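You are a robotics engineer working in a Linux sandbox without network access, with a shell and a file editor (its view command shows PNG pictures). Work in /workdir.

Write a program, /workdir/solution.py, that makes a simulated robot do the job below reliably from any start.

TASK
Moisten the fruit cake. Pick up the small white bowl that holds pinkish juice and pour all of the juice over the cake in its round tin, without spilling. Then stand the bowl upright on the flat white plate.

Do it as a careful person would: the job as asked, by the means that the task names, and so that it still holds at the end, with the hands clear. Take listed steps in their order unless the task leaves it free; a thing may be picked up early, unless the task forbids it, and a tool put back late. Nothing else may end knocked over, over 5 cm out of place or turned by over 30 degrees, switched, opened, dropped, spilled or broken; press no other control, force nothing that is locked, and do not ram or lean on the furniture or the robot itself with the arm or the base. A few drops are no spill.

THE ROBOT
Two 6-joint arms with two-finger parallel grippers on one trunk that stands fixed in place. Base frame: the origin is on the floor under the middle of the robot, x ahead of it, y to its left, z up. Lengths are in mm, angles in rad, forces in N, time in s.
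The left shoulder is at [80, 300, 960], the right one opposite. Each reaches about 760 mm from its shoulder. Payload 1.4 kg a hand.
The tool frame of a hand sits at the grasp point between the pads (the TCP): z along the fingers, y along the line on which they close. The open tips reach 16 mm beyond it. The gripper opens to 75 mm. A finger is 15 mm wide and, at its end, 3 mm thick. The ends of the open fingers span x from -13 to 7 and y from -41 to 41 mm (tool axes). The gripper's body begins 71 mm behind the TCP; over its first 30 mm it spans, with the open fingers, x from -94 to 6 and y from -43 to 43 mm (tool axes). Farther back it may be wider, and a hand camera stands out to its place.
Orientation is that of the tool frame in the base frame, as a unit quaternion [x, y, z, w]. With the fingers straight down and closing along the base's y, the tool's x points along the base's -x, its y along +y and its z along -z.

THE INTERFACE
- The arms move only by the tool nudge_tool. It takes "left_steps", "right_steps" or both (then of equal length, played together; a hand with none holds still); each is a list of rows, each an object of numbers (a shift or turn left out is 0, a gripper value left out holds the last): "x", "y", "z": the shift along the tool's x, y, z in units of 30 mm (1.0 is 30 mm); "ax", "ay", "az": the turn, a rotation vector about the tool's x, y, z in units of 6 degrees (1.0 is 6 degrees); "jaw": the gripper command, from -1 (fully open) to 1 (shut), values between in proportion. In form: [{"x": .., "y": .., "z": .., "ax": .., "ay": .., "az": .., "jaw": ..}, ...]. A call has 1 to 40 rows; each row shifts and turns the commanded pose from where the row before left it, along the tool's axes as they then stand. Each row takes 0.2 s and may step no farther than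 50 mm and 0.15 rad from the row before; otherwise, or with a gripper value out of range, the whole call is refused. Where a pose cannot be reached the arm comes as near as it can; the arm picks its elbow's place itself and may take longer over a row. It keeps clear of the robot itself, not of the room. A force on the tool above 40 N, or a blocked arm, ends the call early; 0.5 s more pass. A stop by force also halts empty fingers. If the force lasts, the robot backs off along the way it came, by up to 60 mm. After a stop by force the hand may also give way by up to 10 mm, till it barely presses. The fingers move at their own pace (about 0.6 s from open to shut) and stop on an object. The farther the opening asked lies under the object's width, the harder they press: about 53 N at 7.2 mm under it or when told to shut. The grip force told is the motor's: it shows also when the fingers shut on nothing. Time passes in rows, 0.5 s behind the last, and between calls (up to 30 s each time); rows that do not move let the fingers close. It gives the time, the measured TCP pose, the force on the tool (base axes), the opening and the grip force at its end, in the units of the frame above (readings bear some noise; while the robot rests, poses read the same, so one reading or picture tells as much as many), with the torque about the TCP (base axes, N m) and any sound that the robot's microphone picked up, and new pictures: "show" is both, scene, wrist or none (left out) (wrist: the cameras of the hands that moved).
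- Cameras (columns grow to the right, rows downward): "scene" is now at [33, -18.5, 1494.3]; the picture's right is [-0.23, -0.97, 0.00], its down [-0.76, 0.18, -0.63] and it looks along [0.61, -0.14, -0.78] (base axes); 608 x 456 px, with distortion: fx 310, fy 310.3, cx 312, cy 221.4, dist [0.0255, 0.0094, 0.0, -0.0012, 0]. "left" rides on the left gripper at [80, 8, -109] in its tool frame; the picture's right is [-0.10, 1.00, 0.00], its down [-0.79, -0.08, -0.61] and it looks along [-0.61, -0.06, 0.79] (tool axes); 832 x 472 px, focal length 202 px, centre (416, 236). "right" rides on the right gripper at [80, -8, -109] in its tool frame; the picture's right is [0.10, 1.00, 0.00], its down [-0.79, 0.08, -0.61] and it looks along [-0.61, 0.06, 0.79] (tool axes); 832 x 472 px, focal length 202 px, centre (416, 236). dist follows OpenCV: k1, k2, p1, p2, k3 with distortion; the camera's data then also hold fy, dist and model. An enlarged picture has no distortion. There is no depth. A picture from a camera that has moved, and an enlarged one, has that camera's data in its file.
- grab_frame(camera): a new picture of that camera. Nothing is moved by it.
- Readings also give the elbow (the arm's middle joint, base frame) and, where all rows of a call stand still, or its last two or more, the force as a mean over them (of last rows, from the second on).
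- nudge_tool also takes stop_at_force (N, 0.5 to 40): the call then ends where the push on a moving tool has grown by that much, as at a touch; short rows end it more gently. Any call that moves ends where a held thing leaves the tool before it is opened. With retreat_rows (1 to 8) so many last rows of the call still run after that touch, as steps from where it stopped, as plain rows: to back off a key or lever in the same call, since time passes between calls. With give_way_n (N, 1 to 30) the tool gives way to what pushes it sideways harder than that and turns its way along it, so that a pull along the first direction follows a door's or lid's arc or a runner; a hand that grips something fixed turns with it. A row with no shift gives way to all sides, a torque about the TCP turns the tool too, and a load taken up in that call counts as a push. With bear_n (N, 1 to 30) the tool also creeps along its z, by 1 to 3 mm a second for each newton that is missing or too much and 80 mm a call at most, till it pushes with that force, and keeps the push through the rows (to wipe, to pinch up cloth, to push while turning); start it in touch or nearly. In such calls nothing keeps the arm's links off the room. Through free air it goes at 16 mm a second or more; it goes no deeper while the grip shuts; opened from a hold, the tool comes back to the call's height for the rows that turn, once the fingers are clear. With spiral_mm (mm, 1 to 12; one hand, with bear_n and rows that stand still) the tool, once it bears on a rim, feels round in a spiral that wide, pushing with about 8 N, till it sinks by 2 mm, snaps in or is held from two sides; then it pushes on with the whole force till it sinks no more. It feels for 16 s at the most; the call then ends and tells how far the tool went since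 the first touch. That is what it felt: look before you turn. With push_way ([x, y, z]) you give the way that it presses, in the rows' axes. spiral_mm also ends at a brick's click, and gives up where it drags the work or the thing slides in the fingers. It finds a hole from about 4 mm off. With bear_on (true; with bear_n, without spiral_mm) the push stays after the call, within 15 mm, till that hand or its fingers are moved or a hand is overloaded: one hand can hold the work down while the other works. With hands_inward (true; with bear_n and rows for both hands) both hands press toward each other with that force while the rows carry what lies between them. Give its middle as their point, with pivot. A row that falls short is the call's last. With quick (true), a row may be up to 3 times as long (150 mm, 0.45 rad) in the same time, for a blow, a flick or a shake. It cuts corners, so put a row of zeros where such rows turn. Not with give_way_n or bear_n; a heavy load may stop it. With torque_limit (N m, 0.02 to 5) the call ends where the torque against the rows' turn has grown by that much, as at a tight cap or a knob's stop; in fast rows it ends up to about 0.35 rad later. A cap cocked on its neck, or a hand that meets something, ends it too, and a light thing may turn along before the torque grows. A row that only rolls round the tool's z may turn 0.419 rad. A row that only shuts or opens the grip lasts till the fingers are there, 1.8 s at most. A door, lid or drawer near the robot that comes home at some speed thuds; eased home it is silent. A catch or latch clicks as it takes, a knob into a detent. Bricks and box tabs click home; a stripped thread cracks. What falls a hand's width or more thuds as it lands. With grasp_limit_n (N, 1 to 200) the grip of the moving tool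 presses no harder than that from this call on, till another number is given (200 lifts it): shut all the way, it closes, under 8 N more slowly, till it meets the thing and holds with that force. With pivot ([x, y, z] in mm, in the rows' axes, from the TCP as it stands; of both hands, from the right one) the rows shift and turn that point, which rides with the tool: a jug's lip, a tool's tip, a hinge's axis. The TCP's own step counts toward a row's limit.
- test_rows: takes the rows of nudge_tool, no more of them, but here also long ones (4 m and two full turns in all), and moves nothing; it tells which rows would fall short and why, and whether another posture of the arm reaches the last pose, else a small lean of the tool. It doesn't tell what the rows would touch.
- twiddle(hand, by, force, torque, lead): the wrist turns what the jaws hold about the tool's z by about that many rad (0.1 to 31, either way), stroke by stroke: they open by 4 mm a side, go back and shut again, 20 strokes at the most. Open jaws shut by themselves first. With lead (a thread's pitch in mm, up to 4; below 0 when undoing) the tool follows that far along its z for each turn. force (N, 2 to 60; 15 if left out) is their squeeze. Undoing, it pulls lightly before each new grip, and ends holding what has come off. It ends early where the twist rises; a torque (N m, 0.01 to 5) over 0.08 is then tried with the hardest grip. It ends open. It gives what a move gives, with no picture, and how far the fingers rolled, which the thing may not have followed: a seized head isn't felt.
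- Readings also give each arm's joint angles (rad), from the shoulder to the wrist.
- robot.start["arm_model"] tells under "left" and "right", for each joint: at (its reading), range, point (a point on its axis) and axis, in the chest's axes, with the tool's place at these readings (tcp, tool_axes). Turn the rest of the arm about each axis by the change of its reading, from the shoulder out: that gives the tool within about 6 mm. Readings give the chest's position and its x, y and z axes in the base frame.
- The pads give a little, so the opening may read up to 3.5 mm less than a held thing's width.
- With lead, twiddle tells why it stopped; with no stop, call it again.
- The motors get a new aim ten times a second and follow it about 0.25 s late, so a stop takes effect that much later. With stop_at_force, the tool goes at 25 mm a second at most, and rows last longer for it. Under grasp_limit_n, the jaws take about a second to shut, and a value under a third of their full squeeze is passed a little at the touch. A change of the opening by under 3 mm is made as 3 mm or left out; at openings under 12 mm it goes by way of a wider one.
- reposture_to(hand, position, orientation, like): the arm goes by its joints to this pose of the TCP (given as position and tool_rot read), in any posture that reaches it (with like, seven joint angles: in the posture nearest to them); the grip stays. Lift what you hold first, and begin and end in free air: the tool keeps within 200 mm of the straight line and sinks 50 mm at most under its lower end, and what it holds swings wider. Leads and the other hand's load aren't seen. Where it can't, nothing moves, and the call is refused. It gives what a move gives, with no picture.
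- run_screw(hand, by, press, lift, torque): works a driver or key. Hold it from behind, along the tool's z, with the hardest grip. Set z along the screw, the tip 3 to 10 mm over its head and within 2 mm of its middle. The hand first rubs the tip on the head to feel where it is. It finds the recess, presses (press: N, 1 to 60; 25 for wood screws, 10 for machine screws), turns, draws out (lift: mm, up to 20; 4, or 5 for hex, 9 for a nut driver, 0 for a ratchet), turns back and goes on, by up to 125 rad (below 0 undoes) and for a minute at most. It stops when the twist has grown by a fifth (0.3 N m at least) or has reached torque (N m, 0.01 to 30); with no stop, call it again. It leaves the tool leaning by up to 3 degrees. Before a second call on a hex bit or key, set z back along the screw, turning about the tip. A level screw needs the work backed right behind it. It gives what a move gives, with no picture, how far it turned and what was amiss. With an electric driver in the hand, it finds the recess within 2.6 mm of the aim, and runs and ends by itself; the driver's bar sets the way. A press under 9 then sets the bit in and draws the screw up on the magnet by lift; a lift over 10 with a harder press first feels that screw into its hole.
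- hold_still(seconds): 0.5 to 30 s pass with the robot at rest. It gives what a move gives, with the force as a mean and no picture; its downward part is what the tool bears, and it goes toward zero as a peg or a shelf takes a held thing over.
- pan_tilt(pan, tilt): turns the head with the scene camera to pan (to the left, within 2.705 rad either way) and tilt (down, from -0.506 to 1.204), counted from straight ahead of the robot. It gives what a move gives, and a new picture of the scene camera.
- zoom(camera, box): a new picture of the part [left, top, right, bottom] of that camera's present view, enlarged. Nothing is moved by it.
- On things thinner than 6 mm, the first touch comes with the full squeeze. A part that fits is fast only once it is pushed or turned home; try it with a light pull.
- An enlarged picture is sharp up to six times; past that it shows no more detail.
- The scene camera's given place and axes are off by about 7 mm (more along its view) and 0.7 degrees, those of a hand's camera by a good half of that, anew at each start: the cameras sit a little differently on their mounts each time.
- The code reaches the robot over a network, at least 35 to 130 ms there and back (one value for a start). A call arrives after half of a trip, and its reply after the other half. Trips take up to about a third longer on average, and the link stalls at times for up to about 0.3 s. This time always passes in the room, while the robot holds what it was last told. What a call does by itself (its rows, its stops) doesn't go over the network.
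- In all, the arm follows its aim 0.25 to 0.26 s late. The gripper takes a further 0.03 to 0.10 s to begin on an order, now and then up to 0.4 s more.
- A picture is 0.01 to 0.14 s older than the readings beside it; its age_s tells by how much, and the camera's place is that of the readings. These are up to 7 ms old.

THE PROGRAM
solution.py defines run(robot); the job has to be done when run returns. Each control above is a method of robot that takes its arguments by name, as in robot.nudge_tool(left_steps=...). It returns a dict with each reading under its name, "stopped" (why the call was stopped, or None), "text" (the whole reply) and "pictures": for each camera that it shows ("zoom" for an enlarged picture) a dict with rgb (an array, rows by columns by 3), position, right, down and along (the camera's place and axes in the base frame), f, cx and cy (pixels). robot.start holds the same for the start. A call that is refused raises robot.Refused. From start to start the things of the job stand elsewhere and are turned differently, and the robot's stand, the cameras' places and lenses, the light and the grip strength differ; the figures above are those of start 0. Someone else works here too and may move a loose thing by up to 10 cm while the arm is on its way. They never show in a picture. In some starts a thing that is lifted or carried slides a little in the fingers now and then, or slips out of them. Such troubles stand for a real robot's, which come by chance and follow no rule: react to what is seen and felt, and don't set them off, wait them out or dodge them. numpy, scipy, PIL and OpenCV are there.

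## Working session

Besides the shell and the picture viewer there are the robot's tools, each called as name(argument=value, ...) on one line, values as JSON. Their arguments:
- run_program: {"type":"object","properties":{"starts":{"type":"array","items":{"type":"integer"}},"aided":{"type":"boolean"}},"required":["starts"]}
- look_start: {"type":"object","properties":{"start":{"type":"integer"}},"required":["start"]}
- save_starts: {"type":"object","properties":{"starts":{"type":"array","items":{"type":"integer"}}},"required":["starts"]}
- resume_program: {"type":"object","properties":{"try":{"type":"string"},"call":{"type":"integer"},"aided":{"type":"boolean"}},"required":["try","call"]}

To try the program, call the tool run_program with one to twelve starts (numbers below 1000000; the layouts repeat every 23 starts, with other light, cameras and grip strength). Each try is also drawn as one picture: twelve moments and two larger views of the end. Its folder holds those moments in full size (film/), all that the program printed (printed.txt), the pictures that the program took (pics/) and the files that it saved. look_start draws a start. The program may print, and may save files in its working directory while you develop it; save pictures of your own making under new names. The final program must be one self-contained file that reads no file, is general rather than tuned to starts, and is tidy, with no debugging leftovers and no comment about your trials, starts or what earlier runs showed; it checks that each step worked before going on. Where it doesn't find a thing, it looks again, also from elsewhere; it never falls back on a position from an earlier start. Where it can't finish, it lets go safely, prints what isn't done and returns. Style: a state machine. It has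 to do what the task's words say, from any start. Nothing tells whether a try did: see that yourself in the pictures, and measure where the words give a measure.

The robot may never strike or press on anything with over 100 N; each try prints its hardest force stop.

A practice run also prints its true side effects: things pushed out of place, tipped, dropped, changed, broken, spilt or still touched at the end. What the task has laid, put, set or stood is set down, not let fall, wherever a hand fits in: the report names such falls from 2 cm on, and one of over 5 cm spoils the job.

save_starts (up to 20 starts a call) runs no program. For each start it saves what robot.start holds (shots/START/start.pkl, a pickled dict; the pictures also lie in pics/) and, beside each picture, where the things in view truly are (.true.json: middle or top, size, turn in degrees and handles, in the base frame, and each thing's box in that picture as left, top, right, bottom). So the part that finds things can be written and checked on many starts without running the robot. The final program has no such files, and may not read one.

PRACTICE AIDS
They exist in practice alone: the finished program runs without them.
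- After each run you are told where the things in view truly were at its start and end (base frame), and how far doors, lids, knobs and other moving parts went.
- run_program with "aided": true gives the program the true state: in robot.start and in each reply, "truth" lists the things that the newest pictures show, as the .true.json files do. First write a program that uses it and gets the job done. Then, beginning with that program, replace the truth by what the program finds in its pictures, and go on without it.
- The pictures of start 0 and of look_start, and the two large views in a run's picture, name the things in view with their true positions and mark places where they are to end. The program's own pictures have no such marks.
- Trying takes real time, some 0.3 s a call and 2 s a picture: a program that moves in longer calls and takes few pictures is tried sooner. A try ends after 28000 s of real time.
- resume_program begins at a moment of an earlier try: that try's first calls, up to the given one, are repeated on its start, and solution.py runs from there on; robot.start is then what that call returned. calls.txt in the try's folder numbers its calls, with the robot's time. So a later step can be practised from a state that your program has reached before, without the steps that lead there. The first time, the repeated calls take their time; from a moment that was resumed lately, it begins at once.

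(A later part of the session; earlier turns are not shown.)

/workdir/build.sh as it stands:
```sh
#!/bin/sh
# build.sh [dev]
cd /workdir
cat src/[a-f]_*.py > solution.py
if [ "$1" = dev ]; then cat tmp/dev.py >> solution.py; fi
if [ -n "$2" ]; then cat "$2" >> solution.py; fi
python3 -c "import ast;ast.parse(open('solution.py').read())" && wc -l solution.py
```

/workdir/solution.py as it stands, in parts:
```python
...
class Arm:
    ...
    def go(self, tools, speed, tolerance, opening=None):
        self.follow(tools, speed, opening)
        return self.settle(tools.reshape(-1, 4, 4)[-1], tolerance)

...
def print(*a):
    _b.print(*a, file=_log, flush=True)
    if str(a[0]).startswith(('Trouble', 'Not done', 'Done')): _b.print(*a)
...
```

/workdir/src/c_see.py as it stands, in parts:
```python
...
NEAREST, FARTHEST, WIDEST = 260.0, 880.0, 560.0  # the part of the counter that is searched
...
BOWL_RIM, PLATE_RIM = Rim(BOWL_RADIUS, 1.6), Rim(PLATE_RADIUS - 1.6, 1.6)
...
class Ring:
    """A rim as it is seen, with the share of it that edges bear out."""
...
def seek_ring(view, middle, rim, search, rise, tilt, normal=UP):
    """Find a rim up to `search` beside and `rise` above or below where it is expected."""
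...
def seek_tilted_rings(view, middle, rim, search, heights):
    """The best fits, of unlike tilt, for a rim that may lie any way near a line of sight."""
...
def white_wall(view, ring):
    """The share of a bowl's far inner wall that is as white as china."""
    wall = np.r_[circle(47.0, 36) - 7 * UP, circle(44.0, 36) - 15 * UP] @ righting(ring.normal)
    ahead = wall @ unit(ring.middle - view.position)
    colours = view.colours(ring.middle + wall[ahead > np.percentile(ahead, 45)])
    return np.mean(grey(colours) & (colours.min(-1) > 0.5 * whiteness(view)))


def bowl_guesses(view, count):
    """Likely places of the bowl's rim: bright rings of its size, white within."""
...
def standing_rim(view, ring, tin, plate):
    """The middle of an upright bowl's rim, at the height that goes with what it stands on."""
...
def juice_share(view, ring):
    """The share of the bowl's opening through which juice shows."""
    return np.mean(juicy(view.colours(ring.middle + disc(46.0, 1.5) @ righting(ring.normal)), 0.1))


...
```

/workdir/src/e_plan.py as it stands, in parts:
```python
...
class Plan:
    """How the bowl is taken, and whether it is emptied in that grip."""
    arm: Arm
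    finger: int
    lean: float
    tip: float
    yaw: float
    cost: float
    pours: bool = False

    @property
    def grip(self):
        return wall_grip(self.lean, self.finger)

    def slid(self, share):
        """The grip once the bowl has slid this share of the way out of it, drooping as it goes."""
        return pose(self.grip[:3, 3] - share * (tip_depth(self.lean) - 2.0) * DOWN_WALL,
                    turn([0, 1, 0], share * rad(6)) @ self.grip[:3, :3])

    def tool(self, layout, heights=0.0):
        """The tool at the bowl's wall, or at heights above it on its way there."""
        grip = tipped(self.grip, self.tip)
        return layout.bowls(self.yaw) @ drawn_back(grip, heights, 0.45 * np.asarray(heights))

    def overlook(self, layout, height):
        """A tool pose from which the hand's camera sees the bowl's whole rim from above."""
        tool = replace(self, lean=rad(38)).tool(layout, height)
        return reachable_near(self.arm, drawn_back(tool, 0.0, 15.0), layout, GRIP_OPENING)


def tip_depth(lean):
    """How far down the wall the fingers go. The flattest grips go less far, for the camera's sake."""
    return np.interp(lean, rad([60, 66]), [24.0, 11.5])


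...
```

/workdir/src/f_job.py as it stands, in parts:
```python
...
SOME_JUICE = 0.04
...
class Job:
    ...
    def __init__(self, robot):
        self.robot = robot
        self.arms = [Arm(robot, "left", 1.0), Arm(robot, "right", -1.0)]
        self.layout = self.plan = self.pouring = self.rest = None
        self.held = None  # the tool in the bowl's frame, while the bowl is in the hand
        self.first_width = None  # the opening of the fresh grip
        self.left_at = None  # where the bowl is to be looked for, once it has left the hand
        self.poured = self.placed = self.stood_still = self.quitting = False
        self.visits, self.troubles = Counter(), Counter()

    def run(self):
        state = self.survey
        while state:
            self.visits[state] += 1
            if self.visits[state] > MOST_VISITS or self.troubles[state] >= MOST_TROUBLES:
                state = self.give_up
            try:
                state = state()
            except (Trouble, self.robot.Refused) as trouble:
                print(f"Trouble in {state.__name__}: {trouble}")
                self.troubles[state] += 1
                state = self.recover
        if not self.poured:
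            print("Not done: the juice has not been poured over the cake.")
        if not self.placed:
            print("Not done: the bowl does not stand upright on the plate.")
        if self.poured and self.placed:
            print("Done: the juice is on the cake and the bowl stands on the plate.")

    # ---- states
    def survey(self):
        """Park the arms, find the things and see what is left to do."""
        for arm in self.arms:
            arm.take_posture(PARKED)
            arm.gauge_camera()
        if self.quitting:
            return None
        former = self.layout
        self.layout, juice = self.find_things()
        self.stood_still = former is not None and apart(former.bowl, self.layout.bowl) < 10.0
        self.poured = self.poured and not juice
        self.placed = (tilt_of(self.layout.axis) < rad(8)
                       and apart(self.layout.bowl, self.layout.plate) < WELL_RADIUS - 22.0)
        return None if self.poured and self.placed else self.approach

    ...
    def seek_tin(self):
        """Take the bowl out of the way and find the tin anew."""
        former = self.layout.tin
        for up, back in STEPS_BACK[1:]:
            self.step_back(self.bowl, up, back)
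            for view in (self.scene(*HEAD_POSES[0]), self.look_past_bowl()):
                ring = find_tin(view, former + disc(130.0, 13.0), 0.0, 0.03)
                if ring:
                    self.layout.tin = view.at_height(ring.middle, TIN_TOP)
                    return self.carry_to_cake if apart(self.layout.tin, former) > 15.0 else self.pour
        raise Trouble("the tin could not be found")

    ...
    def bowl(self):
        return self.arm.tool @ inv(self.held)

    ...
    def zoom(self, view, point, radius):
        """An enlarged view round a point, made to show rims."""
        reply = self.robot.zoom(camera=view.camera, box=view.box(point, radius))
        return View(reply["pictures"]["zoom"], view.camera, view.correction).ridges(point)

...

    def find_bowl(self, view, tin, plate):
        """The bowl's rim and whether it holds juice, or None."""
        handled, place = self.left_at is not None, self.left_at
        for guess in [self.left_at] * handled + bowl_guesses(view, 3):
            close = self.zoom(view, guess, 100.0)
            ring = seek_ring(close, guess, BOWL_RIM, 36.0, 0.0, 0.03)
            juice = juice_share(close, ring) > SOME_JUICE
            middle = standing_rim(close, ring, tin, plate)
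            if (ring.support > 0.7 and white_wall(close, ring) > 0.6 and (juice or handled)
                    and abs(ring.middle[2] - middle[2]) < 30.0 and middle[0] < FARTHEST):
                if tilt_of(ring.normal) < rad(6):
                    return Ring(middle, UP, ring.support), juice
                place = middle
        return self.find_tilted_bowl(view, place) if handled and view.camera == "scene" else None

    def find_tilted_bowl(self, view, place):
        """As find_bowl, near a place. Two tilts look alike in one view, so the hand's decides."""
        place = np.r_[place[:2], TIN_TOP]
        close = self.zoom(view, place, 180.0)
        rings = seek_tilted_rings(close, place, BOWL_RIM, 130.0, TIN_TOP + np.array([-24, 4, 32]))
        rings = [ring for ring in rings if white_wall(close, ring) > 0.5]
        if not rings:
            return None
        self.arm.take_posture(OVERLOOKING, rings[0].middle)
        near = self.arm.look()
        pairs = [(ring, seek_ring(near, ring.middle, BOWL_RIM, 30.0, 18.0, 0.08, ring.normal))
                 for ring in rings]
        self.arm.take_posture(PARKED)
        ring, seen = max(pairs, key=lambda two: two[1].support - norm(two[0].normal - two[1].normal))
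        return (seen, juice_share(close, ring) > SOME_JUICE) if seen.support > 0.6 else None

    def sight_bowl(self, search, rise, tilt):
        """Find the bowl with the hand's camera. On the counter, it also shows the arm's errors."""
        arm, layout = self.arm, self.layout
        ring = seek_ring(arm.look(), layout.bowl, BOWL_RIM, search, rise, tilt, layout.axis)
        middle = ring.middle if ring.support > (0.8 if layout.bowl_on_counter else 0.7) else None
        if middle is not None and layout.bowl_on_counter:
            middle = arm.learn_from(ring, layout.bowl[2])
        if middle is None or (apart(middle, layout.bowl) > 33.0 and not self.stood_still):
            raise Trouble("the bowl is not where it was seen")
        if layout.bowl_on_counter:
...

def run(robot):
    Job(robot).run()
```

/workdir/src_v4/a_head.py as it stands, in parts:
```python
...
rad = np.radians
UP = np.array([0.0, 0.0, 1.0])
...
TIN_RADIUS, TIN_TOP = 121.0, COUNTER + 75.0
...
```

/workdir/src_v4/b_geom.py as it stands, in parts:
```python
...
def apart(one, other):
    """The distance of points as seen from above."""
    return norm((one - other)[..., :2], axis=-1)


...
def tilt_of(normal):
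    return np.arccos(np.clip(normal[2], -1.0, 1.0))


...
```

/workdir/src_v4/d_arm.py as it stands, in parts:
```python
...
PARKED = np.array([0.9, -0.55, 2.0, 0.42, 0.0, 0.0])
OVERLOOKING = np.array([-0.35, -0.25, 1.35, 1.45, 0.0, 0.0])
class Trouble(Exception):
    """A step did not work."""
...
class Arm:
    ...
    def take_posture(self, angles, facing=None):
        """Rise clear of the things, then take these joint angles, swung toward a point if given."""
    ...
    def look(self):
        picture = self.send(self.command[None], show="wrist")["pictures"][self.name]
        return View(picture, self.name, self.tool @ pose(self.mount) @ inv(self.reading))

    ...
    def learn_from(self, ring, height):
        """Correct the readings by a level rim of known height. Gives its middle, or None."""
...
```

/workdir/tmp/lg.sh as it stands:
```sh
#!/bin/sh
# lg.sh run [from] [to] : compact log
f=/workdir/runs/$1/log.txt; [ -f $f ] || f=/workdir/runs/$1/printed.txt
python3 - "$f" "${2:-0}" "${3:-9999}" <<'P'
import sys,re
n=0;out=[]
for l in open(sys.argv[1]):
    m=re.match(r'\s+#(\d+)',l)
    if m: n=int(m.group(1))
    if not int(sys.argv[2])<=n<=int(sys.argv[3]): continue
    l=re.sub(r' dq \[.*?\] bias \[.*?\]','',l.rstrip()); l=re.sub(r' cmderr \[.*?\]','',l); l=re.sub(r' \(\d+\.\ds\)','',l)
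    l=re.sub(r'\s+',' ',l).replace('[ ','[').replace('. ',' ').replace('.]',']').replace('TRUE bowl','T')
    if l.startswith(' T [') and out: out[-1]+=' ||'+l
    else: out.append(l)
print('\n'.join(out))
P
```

```bash
cd /workdir && for r in 256 259; do grep -n -A28 EMULATE runs/025_start$r/log.txt | sed 's/cmderr.*spare/spare/' | cut -c1-260; echo; done
```

```text
62:EMULATE slip over cake
63-    #27 r  6r t=80.1 at [ 436.4 -151.5 1046.2] spare 65 w 21.9 F 2  
64-        TRUE bowl [ 429. -182.  983.] tilt 9 | est [ 423.8 -196.8 1031.2] tilt 2
65-    #28 r  6r t=82.2 at [ 436.2 -151.8 1045.7] spare 66 w 0.0 F 5  
66-        TRUE bowl [ 429. -182.  983.] tilt 9 | est [ 423.6 -197.1 1030.7] tilt 2
67-Trouble in pour: emulated drop
68-== recover
69-== let_go
70-    #29 r  6r t=84.4 at [ 436.3 -151.8 1045.8] spare 66 w 44.4 F 3  
71-    #30 r 18r t=88.8 at [ 436.1 -135.1 1126.4] spare 17 w 44.4 F 3  
72-== survey
73-    #31 r 16r t=92.6 at [ 269.3 -561.8 1163.8] spare 186 w 75.0 F 3  
74-    #32 pan_tilt {'pan': 0.0, 'tilt': 0.85} t=93.8
75-      seek_ring: R118 [ 410.6 -247.   972.9] off [-5.4 13.  -2.1] tilt [-0.2 -0.6] sup 0.90 (0.3s)
76-      find_plate: [409.8 188.8 920. ] (0.6s)
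77-    #33 zoom {'camera': 'scene', 'box': [343, 207, 473, 304]} t=None
78-      seek_ring: R52 [ 434.7 -187.9  947.1] off [11.3 10.1 -6.4] tilt [-0.2 -0.5] sup 0.23 (0.6s)
79-      juice_share: 0.328 wall 0.75 (0.0s)
80-    #34 zoom {'camera': 'scene', 'box': [144, 104, 234, 172]} t=None
81-      seek_ring: R52 [853.7 367.6 942.1] off [ 7.3  7.3 -4.5] tilt [ 1.3 -2. ] sup 0.28 (0.7s)
82-      juice_share: 0.001 wall 0.90 (0.0s)
83-    #35 zoom {'camera': 'scene', 'box': [266, 123, 364, 197]} t=None
84-      seek_ring: R52 [725.  -22.9 946.6] off [-11.6 -14.8  -7.4] tilt [ 2.8 -0.1] sup 0.43 (0.6s)
85-      juice_share: 0.000 wall 1.00 (0.0s)
86-    #36 zoom {'camera': 'scene', 'box': [348, 189, 471, 281]} t=None
87-      seek_ring: R52 [ 433.5 -183.4 1004.1] off [-42.5  27.8  49.1] tilt [2.9 7.7] sup 0.99 (0.5s)
88-      juice_share: 0.000 wall 1.00 (0.0s)
89-    #37 zoom {'camera': 'scene', 'box': [286, 154, 520, 330]} t=None
90-      seek_tilted_rings: [] (3.6s)

51:EMULATE slip before pour
52-    #22 l  6r t=57.2 at [ 442.7 -176.3 1056.5] spare 39 w 21.8 F 5  
53-        TRUE bowl [ 468. -172.  982.] tilt 10 | est [ 487.9 -164.8 1046.6] tilt 2
54-    #23 l  6r t=59.2 at [ 443.3 -177.5 1057.8] spare 39 w 0.0 F 3  
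55-        TRUE bowl [ 468. -172.  982.] tilt 10 | est [ 488.5 -166.  1048.1] tilt 2
56-Trouble in pour: emulated drop
57-== recover
58-== let_go
59-    #24 l  6r t=61.3 at [ 444.3 -178.8 1059.8] spare 39 w 44.3 F 1  
60-    #25 l 15r t=64.9 at [ 435.5 -163.4 1149.6] spare 11 w 44.3 F 8  
61-== survey
62-    #26 l 26r t=70.7 at [ 276.6  562.  1154.2] spare 185 w 75.0 F 3  
63-    #27 pan_tilt {'pan': 0.0, 'tilt': 0.85} t=71.7
64-      seek_ring: R118 [ 519.8 -125.8  977.7] off [-28.2   2.2   2.7] tilt [-0.6 -0.3] sup 0.89 (0.3s)
65-      find_plate: [554.5 304.  920. ] (0.6s)
66-    #28 zoom {'camera': 'scene', 'box': [324, 191, 428, 269]} t=None
67-      seek_ring: R52 [ 466.5 -177.2 1005.5] off [-21.4 -11.7  52. ] tilt [-8.2 -6.5] sup 0.95 (0.7s)
68-      juice_share: 0.365 wall 1.00 (0.0s)
69-    #29 zoom {'camera': 'scene', 'box': [233, 121, 311, 181]} t=None
70-      seek_ring: R52 [808.4 120.3 956.5] off [-21.7 -12.8   1.4] tilt [ 3.2 -1.1] sup 0.44 (0.7s)
71-      juice_share: 0.000 wall 1.00 (0.0s)
72-    #30 zoom {'camera': 'scene', 'box': [334, 180, 434, 255]} t=None
73-      seek_ring: R52 [ 467.1 -177.5 1005. ] off [-64.5  16.3  54.4] tilt [-8.2 -6.4] sup 0.96 (0.6s)
74-      juice_share: 0.368 wall 1.00 (0.0s)
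75-    #31 zoom {'camera': 'scene', 'box': [266, 122, 344, 180]} t=None
76-      seek_ring: R52 [873.1  -3.3 937.4] off [ 35.2 -26.  -12.9] tilt [-2.1  1.6] sup 0.42 (0.6s)
77-      juice_share: 0.000 wall 0.35 (0.0s)
78-    #32 zoom {'camera': 'scene', 'box': [288, 155, 482, 301]} t=None
79-      seek_tilted_rings: [] (3.5s)
```

```bash
cd /workdir && sh tmp/lg.sh 025_start246 31 72 | cut -c1-260
```

```text
 #31 r 6r t=86.2 at [334.2 129.5 1044.8] spare 84 w 22.2 F 2 || T [401 133 934] tilt 8 | est [380.3 121.2 1034.3] tilt 1
 #32 r 6r t=88.1 at [335.7 131.1 1049.3] spare 84 w 0.0 F 5 || T [401 133 934] tilt 8 | est [381.9 123 1039.3] tilt 2
Trouble in carry_to_plate: emulated drop
== recover
== let_go
 #33 r 6r t=90.1 at [335.5 131.2 1049.4] spare 84 w 44.4 F 1
 #34 r 13r t=93.2 at [327.5 116.8 1125 ] spare 51 w 44.4 F 3
== survey
 #35 r 23r t=98.4 at [249.1 -555.5 1157.6] spare 186 w 75.0 F 6
 #36 pan_tilt {'pan': 0.0, 'tilt': 0.85} t=99.5
 seek_ring: R118 [480.2 -277.5 960.4] off [-7.8 6.5 -14.6] tilt [0.4 -0.7] sup 1.00
 find_plate: [418.6 185.2 920 ]
 #37 zoom {'camera': 'scene', 'box': [214, 221, 316, 298]} t=None
 seek_ring: R52 [398.4 144.4 945.7] off [17 21.6 -7.8] tilt [6.2 5.6] sup 1.00
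 juice_share: 0.000 wall 1.00
 #38 zoom {'camera': 'scene', 'box': [273, 150, 349, 207]} t=None
 seek_ring: R52 [715 -13.6 951.9] off [3.4 -18.2 -2.5] tilt [-0.2 0 ] sup 0.40
 juice_share: 0.000 wall 0.95
 #39 zoom {'camera': 'scene', 'box': [179, 137, 249, 189]} t=None
 seek_ring: R52 [824.8 382.2 936.3] off [10.5 10.8 -9.1] tilt [1.3 -2.2] sup 0.29
 juice_share: 0.001 wall 0.85
 #40 zoom {'camera': 'scene', 'box': [398, 140, 469, 193]} t=None
 seek_ring: R52 [837 -474.8 937.6] off [45.2 -21.1 -9.2] tilt [2.9 2.3] sup 0.30
 juice_share: 0.000 wall 0.62
 #41 zoom {'camera': 'scene', 'box': [164, 182, 350, 321]} t=None
 seek_tilted_rings: ['[397.2 144 948.3] n [5.9 5.5] sup 0.99', '[397.3 144.1 948.1] n [5.9 5.4] sup 0.99', '[397.2 144 948.3] n [6 5.4] sup 1.00', '[397.3 144 948.1] n [5.8 5.4] sup 0.99']
 #42 r 18r t=111.8 at [188.5 -98.8 1153.1] spare 78 w 75.0 F 1
 #43 r 1r t=112.5 at [188.6 -98.8 1153.1] spare 78 w 75.0 F 2
 seek_ring: R52 [315.8 68 1015.1] off [-81.4 -75.9 66.9] tilt [5.6 4.6] sup 0.77
 seek_ring: R52 [317.6 69.4 1013.9] off [-79.7 -74.7 65.7] tilt [5.8 4.2] sup 0.75
 seek_ring: R52 [315.3 66.9 1015.8] off [-81.9 -77.1 67.4] tilt [5.7 4.6] sup 0.77
 seek_ring: R52 [315.8 67.3 1015.3] off [-81.5 -76.8 67.2] tilt [5.9 4.5] sup 0.77
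 #44 r 18r t=119.1 at [249.2 -554 1157.7] spare 186 w 75.0 F 2
 juice_share: 0.000 wall 1.00
== approach
 best_plan: right finger -1 lean 46 tip 0 yaw 170 pours False cost 0.41
 #45 r 21r t=124.1 at [241.4 32.5 1119.2] spare 61 w 44.1 F 3
 #46 r 1r t=124.9 at [241.4 32.5 1119.1] spare 61 w 44.1 F 2
 seek_ring: R52 [318.1 60.1 1033.9] off [2.8 -6.8 18.2] tilt [0.8 0.6] sup 1.00
 best_plan: right finger -1 lean 46 tip 0 yaw 170 pours False cost 0.41
== aim
 #47 r 11r t=129.0 at [254.4 38.7 1102.5] spare 117 w 44.1 F 3
 #48 r 1r t=129.8 at [254.4 38.7 1102.5] spare 116 w 44.1 F 3
 seek_ring: R52 [327.6 58.9 1014.3] off [9.5 -1.2 -19.6] tilt [0.3 0.4] sup 1.00
 best_plan: right finger -1 lean 46 tip 0 yaw 170 pours False cost 0.41
== take
 #49 r 16r t=134.1 at [280.9 67.6 1007.4] spare 169 w 44.1 F 2
 #50 r 2r t=135.1 at [281.5 67.5 1003.5] spare 170 w 44.1 F 1
 #51 r 6r t=139.2 at [281.3 67.3 1002.3] spare 170 w 0.0 F 2
 #52 r 6r t=141.0 at [281.3 67.3 1002.2] spare 170 w 0.0 F 1
Trouble in take: the bowl's wall is not between the fingers
== recover
== let_go
 #53 r 6r t=143.1 at [281 67.4 1002.1] spare 170 w 44.1 F 1
 #54 r 12r t=146.1 at [271.9 51.7 1061.2] spare 135 w 44.1 F 2
== survey
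 #55 r 21r t=151.0 at [249.2 -554.3 1157.2] spare 187 w 75.0 F 6
 #56 pan_tilt {'pan': 0.0, 'tilt': 0.85} t=152.1
 seek_ring: R118 [480 -277.4 960.7] off [-8 6.6 -14.3] tilt [0.4 -0.7] sup 1.00
 find_plate: [418.6 185.2 920 ]
 #57 zoom {'camera': 'scene', 'box': [234, 238, 342, 319]} t=None
 seek_ring: R52 [328.5 59.3 930.9] off [1.1 0.1 -22.6] tilt [5 0.5] sup 0.41
 juice_share: 0.000 wall 0.00
 #58 zoom {'camera': 'scene', 'box': [273, 151, 348, 207]} t=None
 seek_ring: R52 [714.6 -13.8 952 ] off [3.5 -19.1 -2.3] tilt [-0 0.3] sup 0.41
 juice_share: 0.000 wall 0.95
 #59 zoom {'camera': 'scene', 'box': [179, 137, 249, 189]} t=None
 seek_ring: R52 [827.4 383.6 934.4] off [16 13.9 -13.1] tilt [1.2 -2.4] sup 0.27
 juice_share: 0.001 wall 0.85
 #60 zoom {'camera': 'scene', 'box': [398, 140, 469, 193]} t=None
 seek_ring: R52 [788.2 -412.7 957.1] off [-4.3 40.5 10.4] tilt [-1.1 -0.4] sup 0.37
 juice_share: 0.000 wall 0.65
 #61 zoom {'camera': 'scene', 'box': [188, 199, 387, 349]} t=None
 seek_tilted_rings: ['[397.5 144.1 947.8] n [5.7 5.4] sup 1.00', '[397.3 144 948.3] n [5.8 5.4] sup 1.00', '[397.3 144 948.3] n [5.8 5.4] sup 1.00', '[396.8 143.8 948.9] n [5.9 5.5] sup 1.00']
 #62 r 18r t=164.5 at [188.3 -98.7 1154.4] spare 78 w 75.0 F 3
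 #63 r 1r t=165.2 at [188.3 -98.7 1154.4] spare 78 w 75.0 F 4
 seek_ring: R52 [314.1 64.1 1017.9] off [-83.4 -80 70.1] tilt [6.1 5 ] sup 0.75
 seek_ring: R52 [315.6 65.9 1016.7] off [-81.7 -78.1 68.4] tilt [6.1 4.8] sup 0.76
 seek_ring: R52 [328.8 83.9 1004.4] off [-68.5 -60.1 56.2] tilt [4.8 3.3] sup 0.76
 seek_ring: R52 [313.6 63.2 1018.5] off [-83.2 -80.6 69.5] tilt [6.2 5 ] sup 0.76
 #64 r 18r t=171.7 at [248.6 -553.8 1157.3] spare 185 w 75.0 F 5
 juice_share: 0.000 wall 1.00
== approach
 best_plan: right finger -1 lean 46 tip 0 yaw 170 pours False cost 0.41
 #65 r 21r t=176.7 at [240.5 31.3 1123.4] spare 56 w 44.1 F 1
 #66 r 1r t=177.5 at [240.4 31.4 1123.4] spare 56 w 44.1 F 2
 seek_ring: R52 [317.9 59.9 1036.2] off [4.3 -3.3 17.8] tilt [0.7 0.4] sup 1.00
 best_plan: right finger -1 lean 46 tip 0 yaw 170 pours False cost 0.41
== aim
 #67 r 11r t=181.6 at [253.1 38.9 1106.1] spare 114 w 44.1 F 5
 #68 r 1r t=182.3 at [253.2 38.8 1106.1] spare 114 w 44.1 F 4
 seek_ring: R52 [327.4 58.9 1016 ] off [9.5 -1 -20.3] tilt [0.3 0.4] sup 1.00
 best_plan: right finger -1 lean 46 tip 0 yaw 170 pours False cost 0.41
== take
 #69 r 16r t=186.7 at [280.8 68.1 1010.2] spare 165 w 44.1 F 3
 #70 r 4r t=188.0 at [281.9 67.1 1005.3] spare 169 w 44.1 F 3
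 #71 r 6r t=192.4 at [281 67.7 1002.6] spare 171 w 0.0 F 1
 #72 r 6r t=194.1 at [281 67.7 1002.6] spare 171 w 0.0 F 2
Trouble in take: the bowl's wall is not between the fingers
== recover
== let_go
```

```bash
cd /workdir && grep -A14 EMULATE runs/025_start263/log.txt | grep TRUE | tail -1; grep -c seek_tilted runs/025*/log.txt; sh tmp/lg.sh 025_start253 34 56 | cut -c1-200; python3 - <<'P'
p='/workdir/src/f_job.py';s=open(p).read()
a=s.index("    def find_bowl(");b=s.index("def run(robot)")
s=s[:a]+'''    def find_bowl(self, view, tin, plate):
        """The bowl's rim and whether it holds juice, or None."""
        handled = self.left_at is not None
        for guess in [self.left_at] * handled + bowl_guesses(view, 3):
            close = self.zoom(view, guess, 100.0)
            ring = seek_ring(close, guess, BOWL_RIM, 36.0, 0.0, 0.03)
            juice = juice_share(close, ring) > SOME_JUICE
            middle = standing_rim(close, ring, tin, plate)
            if (ring.support > 0.7 and white_wall(close, ring) > 0.6 and (juice or handled)
                    and abs(ring.middle[2] - middle[2]) < 30.0 and middle[0] < FARTHEST):
                if tilt_of(ring.normal) < rad(5):
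                    return Ring(middle, UP, ring.support), juice
                if handled:
                    return ring, juice
        return self.find_fallen_bowl(view) if handled and view.camera == "scene" else None

    def find_fallen_bowl(self, view):
        """As find_bowl, at any tilt. Two tilts look alike in one view, so the hand's decides."""
        place = np.r_[self.left_at[:2], TIN_TOP]
        close = self.zoom(view, place, 180.0)
        rings = seek_tilted_rings(close, place, BOWL_RIM, 130.0, TIN_TOP + np.array([-24, 4, 32]))
        rings = [ring for ring in rings if white_wall(close, ring) > 0.5]
        if not rings:
            return None
        self.arm.take_posture(OVERLOOKING, rings[0].middle)
        near = self.arm.look()
        self.arm.take_posture(PARKED)

        def agreement(ring):
            seen = seek_ring(near, ring.middle, BOWL_RIM, 30.0, 18.0, 0.08, ring.normal)
            return (seen.support - norm(seen.normal - ring.normal)
                    - norm(seen.middle - ring.middle) / 150.0)

        ring = max(rings, key=agreement)
        return ring, juice_share(close, ring) > SOME_JUICE

    def sight_bowl(self, search, rise, tilt):
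        """Find the bowl with the hand's camera. On the counter, it also shows the arm's errors."""
        arm, layout = self.arm, self.layout
        ring = seek_ring(arm.look(), layout.bowl, BOWL_RIM, search, rise, tilt, layout.axis)
        middle = ring.middle if ring.support > (0.8 if layout.bowl_on_counter else 0.7) else None
        if middle is not None and layout.bowl_on_counter:
            middle = arm.learn_from(ring, layout.bowl[2])
        if (middle is None or abs(middle[2] - layout.bowl[2]) > rise + 10.0
                or apart(middle, layout.bowl) > (search if self.stood_still else 0.0) + 33.0):
            raise Trouble("the bowl is not where it was seen")
        if layout.bowl_on_counter:
            arm.offset += layout.bowl - middle
        else:
            self.layout = replace(layout, bowl=middle, axis=ring.normal)


'''+s[b:]
open(p,'w').write(s)
P
./build.sh dev tmp/emu.py
```

```text
        TRUE bowl [ 599. -174.  985.] tilt 1 | est [ 592.4 -213.  1054.5] tilt 59
runs/025_start238/log.txt:0
runs/025_start246/log.txt:4
runs/025_start253/log.txt:0
runs/025_start256/log.txt:12
runs/025_start257/log.txt:0
runs/025_start259/log.txt:12
runs/025_start263/log.txt:0
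 #34 r 6r t=96.7 at [407.7 75.2 1051.6] spare 109 w 43.6 F 2
 #35 r 12r t=99.8 at [397.3 63.1 1126.1] spare 72 w 43.6 F 4
== survey
 #36 r 22r t=104.8 at [275.6 -556.6 1145.8] spare 185 w 74.6 F 6
 #37 pan_tilt {'pan': 0.0, 'tilt': 0.85} t=105.8
 seek_ring: R118 [576.8 -268.7 968.4] off [-7.2 3.3 -6.6] tilt [0.2 -0.8] sup 1.00
 find_plate: [430.5 171.8 920 ]
 #38 zoom {'camera': 'scene', 'box': [211, 221, 319, 303]} t=None
 seek_ring: R52 [411.6 128 952 ] off [27.5 12.6 -1.5] tilt [0.4 -1.1] sup 0.97
 juice_share: 0.000 wall 1.00
== approach
 best_plan: left finger 1 lean 50 tip 0 yaw 230 pours False cost 0.58
 #39 l 17r t=112.9 at [319 105.7 1046.4] spare 167 w 44.0 F 2
 #40 l 1r t=113.7 at [319 105.9 1046.4] spare 167 w 44.0 F 1
 seek_ring: R52 [403.9 94.2 973.4] off [-6.7 -33.5 19.9] tilt [-2.7 2.8] sup 1.00
Trouble in approach: the bowl is not where it was seen
== recover
== survey
 #41 l 4r t=116.2 at [314.1 109.9 1054.7] spare 161 w 44.0 F 3
 #42 l 17r t=120.2 at [268.6 562 1160 ] spare 186 w 75.0 F 2
 #43 pan_tilt {'pan': 0.0, 'tilt': 0.85} t=121.3
 seek_ring: R118 [576.8 -268.7 968.5] off [-7.2 3.3 -6.5] tilt [0.2 -0.8] sup 1.00
 find_plate: [430.5 171.9 920 ]
 #44 zoom {'camera': 'scene', 'box': [211, 221, 319, 303]} t=None
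 seek_ring: R52 [411.6 128 952 ] off [27.5 12.6 -1.5] tilt [0.4 -1 ] sup 0.97
 juice_share: 0.000 wall 1.00
== approach
 best_plan: left finger 1 lean 50 tip 0 yaw 230 pours False cost 0.57
 #45 l 17r t=128.0 at [306.4 109.5 1075.6] spare 148 w 44.0 F 5
 #46 l 1r t=128.8 at [306.5 109.5 1075.6] spare 148 w 44.0 F 4
 seek_ring: R52 [403.8 92.5 974.5] off [-6.7 -35.2 21 ] tilt [-2.7 2.6] sup 1.00
 best_plan: left finger 1 lean 46 tip 0 yaw 210 pours False cost 0.41
== aim
 #47 l 13r t=133.4 at [331.5 95.3 1042.4] spare 225 w 44.0 F 4
 #48 l 1r t=134.2 at [331.5 95.4 1042.4] spare 225 w 44.0 F 2
 seek_ring: R52 [404.2 99.6 981.2] off [0.4 7.1 6.7] tilt [-3.6 2.1] sup 0.99
 best_plan: left finger 1 lean 46 tip 0 yaw 210 pours False cost 0.41
== take
 #49 l 14r t=138.2 at [363.7 75.3 972.1] spare 259 w 44.0 F 2
 #50 l 2r t=139.2 at [364.5 76 967.5] spare 262 w 44.0 F 2
 #51 l 6r t=143.6 at [365.6 76.7 966.3] spare 264 w 5.4 F 3 || T [413 111 932] tilt 4
 #52 l 6r t=145.4 at [365.4 76.5 966.3] spare 264 w 4.8 F 2
== lift
 #53 l 16r t=149.2 at [365.8 75.7 1000.9] spare 244 w 4.8 F 4 || T [414 110 966] tilt 3 | est [407.1 98.3 991.7] tilt 6
 #54 l 7r t=151.2 at [366.7 75.5 1048 ] spare 206 w 4.8 F 3 || T [414 109 1012] tilt 3 | est [408 98.1 1038.8] tilt 6
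== carry_to_plate
 #55 l 8r t=153.5 at [328.8 175.3 1057 ] spare 225 w 4.8 F 3 || T [369 213 1022] tilt 4 | est [365.1 204.8 1046.2] tilt 3
 #56 l 6r t=155.3 at [325.1 178.1 1049.6] spare 228 w 4.8 F 1 || T [365 217 1015] tilt 5 | est [361.1 207.8 1038.6] tilt 1
1473 solution.py
```

```bash
cd /workdir && python3 - <<'P'
p='/workdir/src/f_job.py';s=open(p).read()
s=s.replace('''        if layout.bowl_on_counter:
            arm.offset += layout.bowl - middle
        else:
            self.layout = replace(layout, bowl=middle, axis=ring.normal)
''','''        arm.offset += layout.bowl - middle
        layout.axis = UP if layout.bowl_on_counter else ring.normal
''')
s=s.replace('''"""Find the bowl with the hand's camera. On the counter, it also shows the arm's errors."""''','''"""Find the bowl with the hand's camera, and correct the arm's readings by it."""''')
open(p,'w').write(s)
P
./build.sh dev tmp/emu.py
```

```text
1471 solution.py
```

run_program(starts=[256,259,246,253,286], aided=true)

```text
start 256: the program ran to its end; ended at 172 s after 71 calls; force stops 0; side effects: none; picture: runs/026_start256/film.png
truly, at the start (base frame, mm): small bowl middle [461.0, -9.0, 925.0], turned 162.0 degrees; cake tin middle [408.0, -244.0, 937.0], turned -91.0 degrees; plate top [403.0, 191.0, 906.0], turned -96.0 degrees; side plate middle [403.0, 191.0, 910.0], turned -96.0 degrees; teaspoon middle [430.0, 399.0, 906.0], turned -90.0 degrees; fruit cake middle [409.0, -244.0, 930.0]; top drawer middle [532.0, 400.0, 779.0], slid to 0.0 (shut 0.0, open 475.0); pastry brush middle [662.0, 105.0, 906.0], turned 4.0 degrees
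truly, at the end (base frame, mm): small bowl middle [405.0, 191.0, 931.0], turned 126.0 degrees; cake tin middle [408.0, -244.0, 937.0], turned -91.0 degrees; plate top [403.0, 191.0, 906.0], turned -95.0 degrees; teaspoon middle [430.0, 399.0, 906.0], turned -90.0 degrees; fruit cake middle [409.0, -244.0, 930.0]
truly, parts that move: top drawer slides from 0 (shut) to 475 (open) mm: 0 at the start, 0 to 0 on the way, 0 at the end; left middle cupboard door turns from 0 (shut) to 108 (open) degrees: 0 at the start, 0 to 0 on the way, 0 at the end; second drawer slides from 0 (shut) to 475 (open) mm: 0 at the start, 0 to 0 on the way, 0 at the end
Trouble in pour: emulated drop
Done: the juice is on the cake and the bowl stands on the plate.

start 259: the program ran to its end; ended at 179 s after 74 calls; force stops 0; side effects: none; picture: runs/026_start259/film.png
truly, at the start (base frame, mm): small bowl middle [536.0, 125.0, 925.0], turned -12.0 degrees; cake tin middle [520.0, -125.0, 937.0], turned 67.0 degrees; plate top [550.0, 300.0, 906.0], turned -90.0 degrees; side plate middle [550.0, 300.0, 910.0], turned -90.0 degrees; fruit cake middle [519.0, -125.0, 930.0]; teaspoon middle [530.0, 549.0, 906.0], turned -90.0 degrees; right middle cupboard door middle [434.0, -199.0, 511.0], turned to 0.0 degrees (shut 0.0, open 108.0); top drawer middle [632.0, 550.0, 779.0], slid to 0.0 (shut 0.0, open 475.0); left middle cupboard door middle [434.0, 99.0, 511.0], turned to 0.0 degrees (shut 0.0, open 108.0)
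truly, at the end (base frame, mm): small bowl middle [550.0, 303.0, 931.0], turned 23.0 degrees; cake tin middle [520.0, -125.0, 937.0], turned 67.0 degrees; plate top [550.0, 300.0, 906.0], turned -90.0 degrees; teaspoon middle [530.0, 549.0, 906.0], turned -90.0 degrees
truly, parts that move: right middle cupboard door turns from 0 (shut) to 108 (open) degrees: 0 at the start, 0 to 0 on the way, 0 at the end; top drawer slides from 0 (shut) to 475 (open) mm: 0 at the start, 0 to 0 on the way, 0 at the end; left middle cupboard door turns from 0 (shut) to 108 (open) degrees: 0 at the start, 0 to 0 on the way, 0 at the end; second drawer slides from 0 (shut) to 475 (open) mm: 0 at the start, 0 to 0 on the way, 0 at the end
Trouble in pour: emulated drop
Done: the juice is on the cake and the bowl stands on the plate.

start 246: the program ran to its end; ended at 167 s after 69 calls; force stops 0; side effects: none; picture: runs/026_start246/film.png
truly, at the start (base frame, mm): small bowl middle [492.0, -52.0, 925.0], turned -175.0 degrees; cake tin middle [480.0, -285.0, 937.0], turned -13.0 degrees; plate top [432.0, 178.0, 906.0], turned -177.0 degrees; teaspoon middle [430.0, 399.0, 906.0], turned -90.0 degrees; side plate middle [432.0, 178.0, 910.0], turned -177.0 degrees; fruit cake middle [480.0, -284.0, 930.0]; top drawer middle [532.0, 400.0, 779.0], slid to 0.0 (shut 0.0, open 475.0); pastry brush middle [662.0, 105.0, 906.0], turned 4.0 degrees
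truly, at the end (base frame, mm): small bowl middle [439.0, 177.0, 931.0], turned -153.0 degrees; cake tin middle [480.0, -285.0, 937.0], turned -13.0 degrees; plate top [432.0, 178.0, 906.0], turned -177.0 degrees; teaspoon middle [430.0, 399.0, 906.0], turned -90.0 degrees; fruit cake middle [480.0, -284.0, 930.0]
truly, parts that move: top drawer slides from 0 (shut) to 475 (open) mm: 0 at the start, 0 to 0 on the way, 0 at the end; left middle cupboard door turns from 0 (shut) to 108 (open) degrees: 0 at the start, 0 to 0 on the way, 0 at the end; second drawer slides from 0 (shut) to 475 (open) mm: 0 at the start, 0 to 0 on the way, 0 at the end
Trouble in carry_to_plate: emulated drop
Done: the juice is on the cake and the bowl stands on the plate.

start 253: the program ran to its end; ended at 186 s after 75 calls; force stops 0; side effects: juice bowl was dropped, not set down; picture: runs/026_start253/film.png
truly, at the start (base frame, mm): small bowl middle [483.0, -22.0, 925.0], turned -94.0 degrees; cake tin middle [567.0, -279.0, 937.0], turned -58.0 degrees; plate top [427.0, 159.0, 906.0], turned 174.0 degrees; teaspoon middle [430.0, 399.0, 906.0], turned -90.0 degrees; side plate middle [427.0, 159.0, 910.0], turned 174.0 degrees; top drawer middle [532.0, 400.0, 779.0], slid to 0.0 (shut 0.0, open 475.0); fruit cake middle [568.0, -278.0, 930.0]; pastry brush middle [662.0, 105.0, 906.0], turned 4.0 degrees
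truly, at the end (base frame, mm): small bowl middle [428.0, 156.0, 931.0], turned -66.0 degrees; cake tin middle [567.0, -279.0, 937.0], turned -58.0 degrees; plate top [427.0, 159.0, 906.0], turned 174.0 degrees; teaspoon middle [430.0, 399.0, 906.0], turned -90.0 degrees
truly, parts that move: top drawer slides from 0 (shut) to 475 (open) mm: 0 at the start, 0 to 0 on the way, 0 at the end; second drawer slides from 0 (shut) to 475 (open) mm: 0 at the start, 0 to 0 on the way, 0 at the end
Trouble in carry_to_plate: emulated drop
Trouble in approach: the bowl is not where it was seen
Done: the juice is on the cake and the bowl stands on the plate.

start 286: the program ran to its end; ended at 235 s after 107 calls; force stops 0; side effects: none; picture: runs/026_start286/film.png
truly, at the start (base frame, mm): small bowl middle [576.0, -19.0, 925.0], turned -95.0 degrees; cake tin middle [588.0, -253.0, 937.0], turned 8.0 degrees; plate top [392.0, 199.0, 906.0], turned 82.0 degrees; side plate middle [392.0, 199.0, 910.0], turned 82.0 degrees; teaspoon middle [430.0, 449.0, 906.0], turned -90.0 degrees; top drawer middle [532.0, 450.0, 779.0], slid to 0.0 (shut 0.0, open 475.0); pastry brush middle [662.0, 155.0, 906.0], turned 4.0 degrees; fruit cake middle [588.0, -252.0, 930.0]
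truly, at the end (base frame, mm): small bowl middle [391.0, 199.0, 931.0], turned -89.0 degrees; cake tin middle [588.0, -253.0, 937.0], turned 8.0 degrees; plate top [392.0, 199.0, 906.0], turned 82.0 degrees; teaspoon middle [430.0, 449.0, 906.0], turned -90.0 degrees; side plate middle [392.0, 199.0, 910.0], turned 82.0 degrees
truly, parts that move: top drawer slides from 0 (shut) to 475 (open) mm: 0 at the start, 0 to 0 on the way, 0 at the end; second drawer slides from 0 (shut) to 475 (open) mm: 0 at the start, 0 to 0 on the way, 0 at the end
Trouble in pour: emulated drop
Done: the juice is on the cake and the bowl stands on the plate.
```

```bash
cd /workdir && cp -r src src_v5 && ./build.sh && awk 'length>100{print FILENAME": "FNR": "length}' src/*.py; python3 -m pyflakes solution.py 2>&1 | head; python3 - <<'P'
import ast,re,collections
src=open('solution.py').read();t=ast.parse(src)
names=set()
for n in ast.walk(t):
    if isinstance(n,(ast.FunctionDef,ast.ClassDef)): names.add(n.name)
for n in t.body:
    if isinstance(n,ast.Assign):
        for x in ast.walk(n.targets[0]):
            if isinstance(x,ast.Name): names.add(x.id)
    if isinstance(n,(ast.Import,ast.ImportFrom)):
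        for a in n.names: names.add(a.asname or a.name)
print([n for n in sorted(names) if len(re.findall(r'\b'+n+r'\b',src))<2])
P
```

```text
1359 solution.py
src/e_plan.py: 76: 102
src/f_job.py: 127: 101
python3.13: No module named pyflakes
[]
```

```bash
cd /workdir && python3 - <<'P'
p='src/e_plan.py';s=open(p).read()
s=s.replace("tip_depth","grip_depth")
s=s.replace('"""How far down the wall the fingers go. The flattest grips go less far, for the camera\'s sake."""','"""How far down the wall the fingers go: less far where the camera would meet the counter."""')
s=s.replace('''    arm: Arm
    finger: int
    lean: float
    tip: float
    yaw: float
''','''    arm: Arm
    finger: int  # the side of the tool's y on which the finger inside the bowl is
    lean: float  # of the fingers, along the wall
    tip: float  # of the bowl, as the fingers shut
    yaw: float  # where on the rim the grip lies
''')
open(p,'w').write(s)
p='src/f_job.py';s=open(p).read()
s=s.replace('''                    return self.carry_to_cake if apart(self.layout.tin, former) > 15.0 else self.pour
''','''                    moved = apart(self.layout.tin, former) > 15.0
                    return self.carry_to_cake if moved else self.pour
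''')
s=s.replace("self.poured = self.placed = self.stood_still = self.quitting = False","self.poured = self.placed = self.spilt = self.stood_still = self.quitting = False")
s=s.replace('''        if not self.poured:
            print("Not done: the juice has not been poured over the cake.")
        if not self.placed:
            print("Not done: the bowl does not stand upright on the plate.")
        if self.poured and self.placed:
            print("Done: the juice is on the cake and the bowl stands on the plate.")
''','''        self.report()

    def report(self):
        if self.spilt:
            print("Not done: the bowl was found empty before the pour, so the juice is spilt.")
        if not self.poured:
            print("Not done: the juice has not been poured over the cake.")
        if not self.placed:
            print("Not done: the bowl does not stand upright on the plate.")
        if self.poured and self.placed and not self.spilt:
            print("Done: the juice is on the cake and the bowl stands on the plate.")
''')
s=s.replace('''        self.poured = self.poured and not juice
''','''        self.spilt = not juice and (self.spilt or not self.visits[self.pour])
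        self.poured = self.poured and not juice
''')
open(p,'w').write(s)
P
./build.sh; awk 'length>100{print FILENAME": "FNR": "length}' solution.py; python3 tmp/t8.py | cut -c1-70 | head -23
```

```text
1366 solution.py
0 right f1 lean 46 tip 0 pours True cost 0.6 | cam 206,127 c 0.0 gap 7
1 right f-1 lean 54 tip 0 pours True cost 0.6 | cam 249,127 c 0.3 gap 
2 right f-1 lean 54 tip 0 pours True cost 0.7 | cam 249,127 c 0.1 gap 
3 right f-1 lean 46 tip 0 pours True cost 0.7 | cam 206,127 c 0.0 gap 
4 right f-1 lean 54 tip 0 pours True cost 0.6 | cam 206,127 c 0.0 gap 
5 right f-1 lean 54 tip 0 pours True cost 0.8 | cam 233,127 c 0.2 gap 
6 left f1 lean 54 tip 0 pours True cost 0.7 | cam 206,127 c 0.0 gap 12
7 right f1 lean 50 tip 0 pours True cost 0.6 | cam 206,127 c 0.0 gap 6
8 right f1 lean 50 tip 0 pours True cost 0.6 | cam 222,127 c 0.0 gap 6
9 right f-1 lean 57 tip 0 pours True cost 2.8 | cam 269,127 c 1.7 gap 
10 right f1 lean 50 tip 0 pours True cost 0.6 | cam 206,127 c 0.0 gap 
11 right f1 lean 46 tip 0 pours True cost 0.6 | cam 206,127 c 0.0 gap 
12 right f-1 lean 57 tip 0 pours True cost 1.7 | cam 271,127 c 0.5 gap
13 right f-1 lean 50 tip 0 pours True cost 0.7 | cam 206,127 c 0.0 gap
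14 right f-1 lean 57 tip 20 pours True cost 7.4 | cam 239,116 c 0.1 ga
15 left f1 lean 50 tip 0 pours False cost 5.1 | cam 233,127 c 0.3 gap 
16 right f-1 lean 50 tip 0 pours True cost 0.6 | cam 206,127 c 0.0 gap
17 right f-1 lean 46 tip 0 pours True cost 0.6 | cam 206,127 c 0.0 gap
18 right f1 lean 46 tip 0 pours True cost 0.6 | cam 206,127 c 0.0 gap 
19 right f-1 lean 50 tip 0 pours True cost 0.6 | cam 240,127 c 0.1 gap
20 left f1 lean 57 tip 0 pours True cost 2.8 | cam 260,127 c 0.8 gap 1
21 right f-1 lean 50 tip 0 pours True cost 0.6 | cam 206,127 c 0.0 gap
22 right f-1 lean 46 tip 0 pours True cost 0.6 | cam 223,127 c 0.1 gap
```

```bash
cd /workdir && sed -i 's/print("Not done: the bowl was found empty before the pour, so the juice is spilt.")/print("Not done as asked: the bowl was found empty before the pour.")/' src/f_job.py && ./build.sh dev
```

```text
1444 solution.py
```

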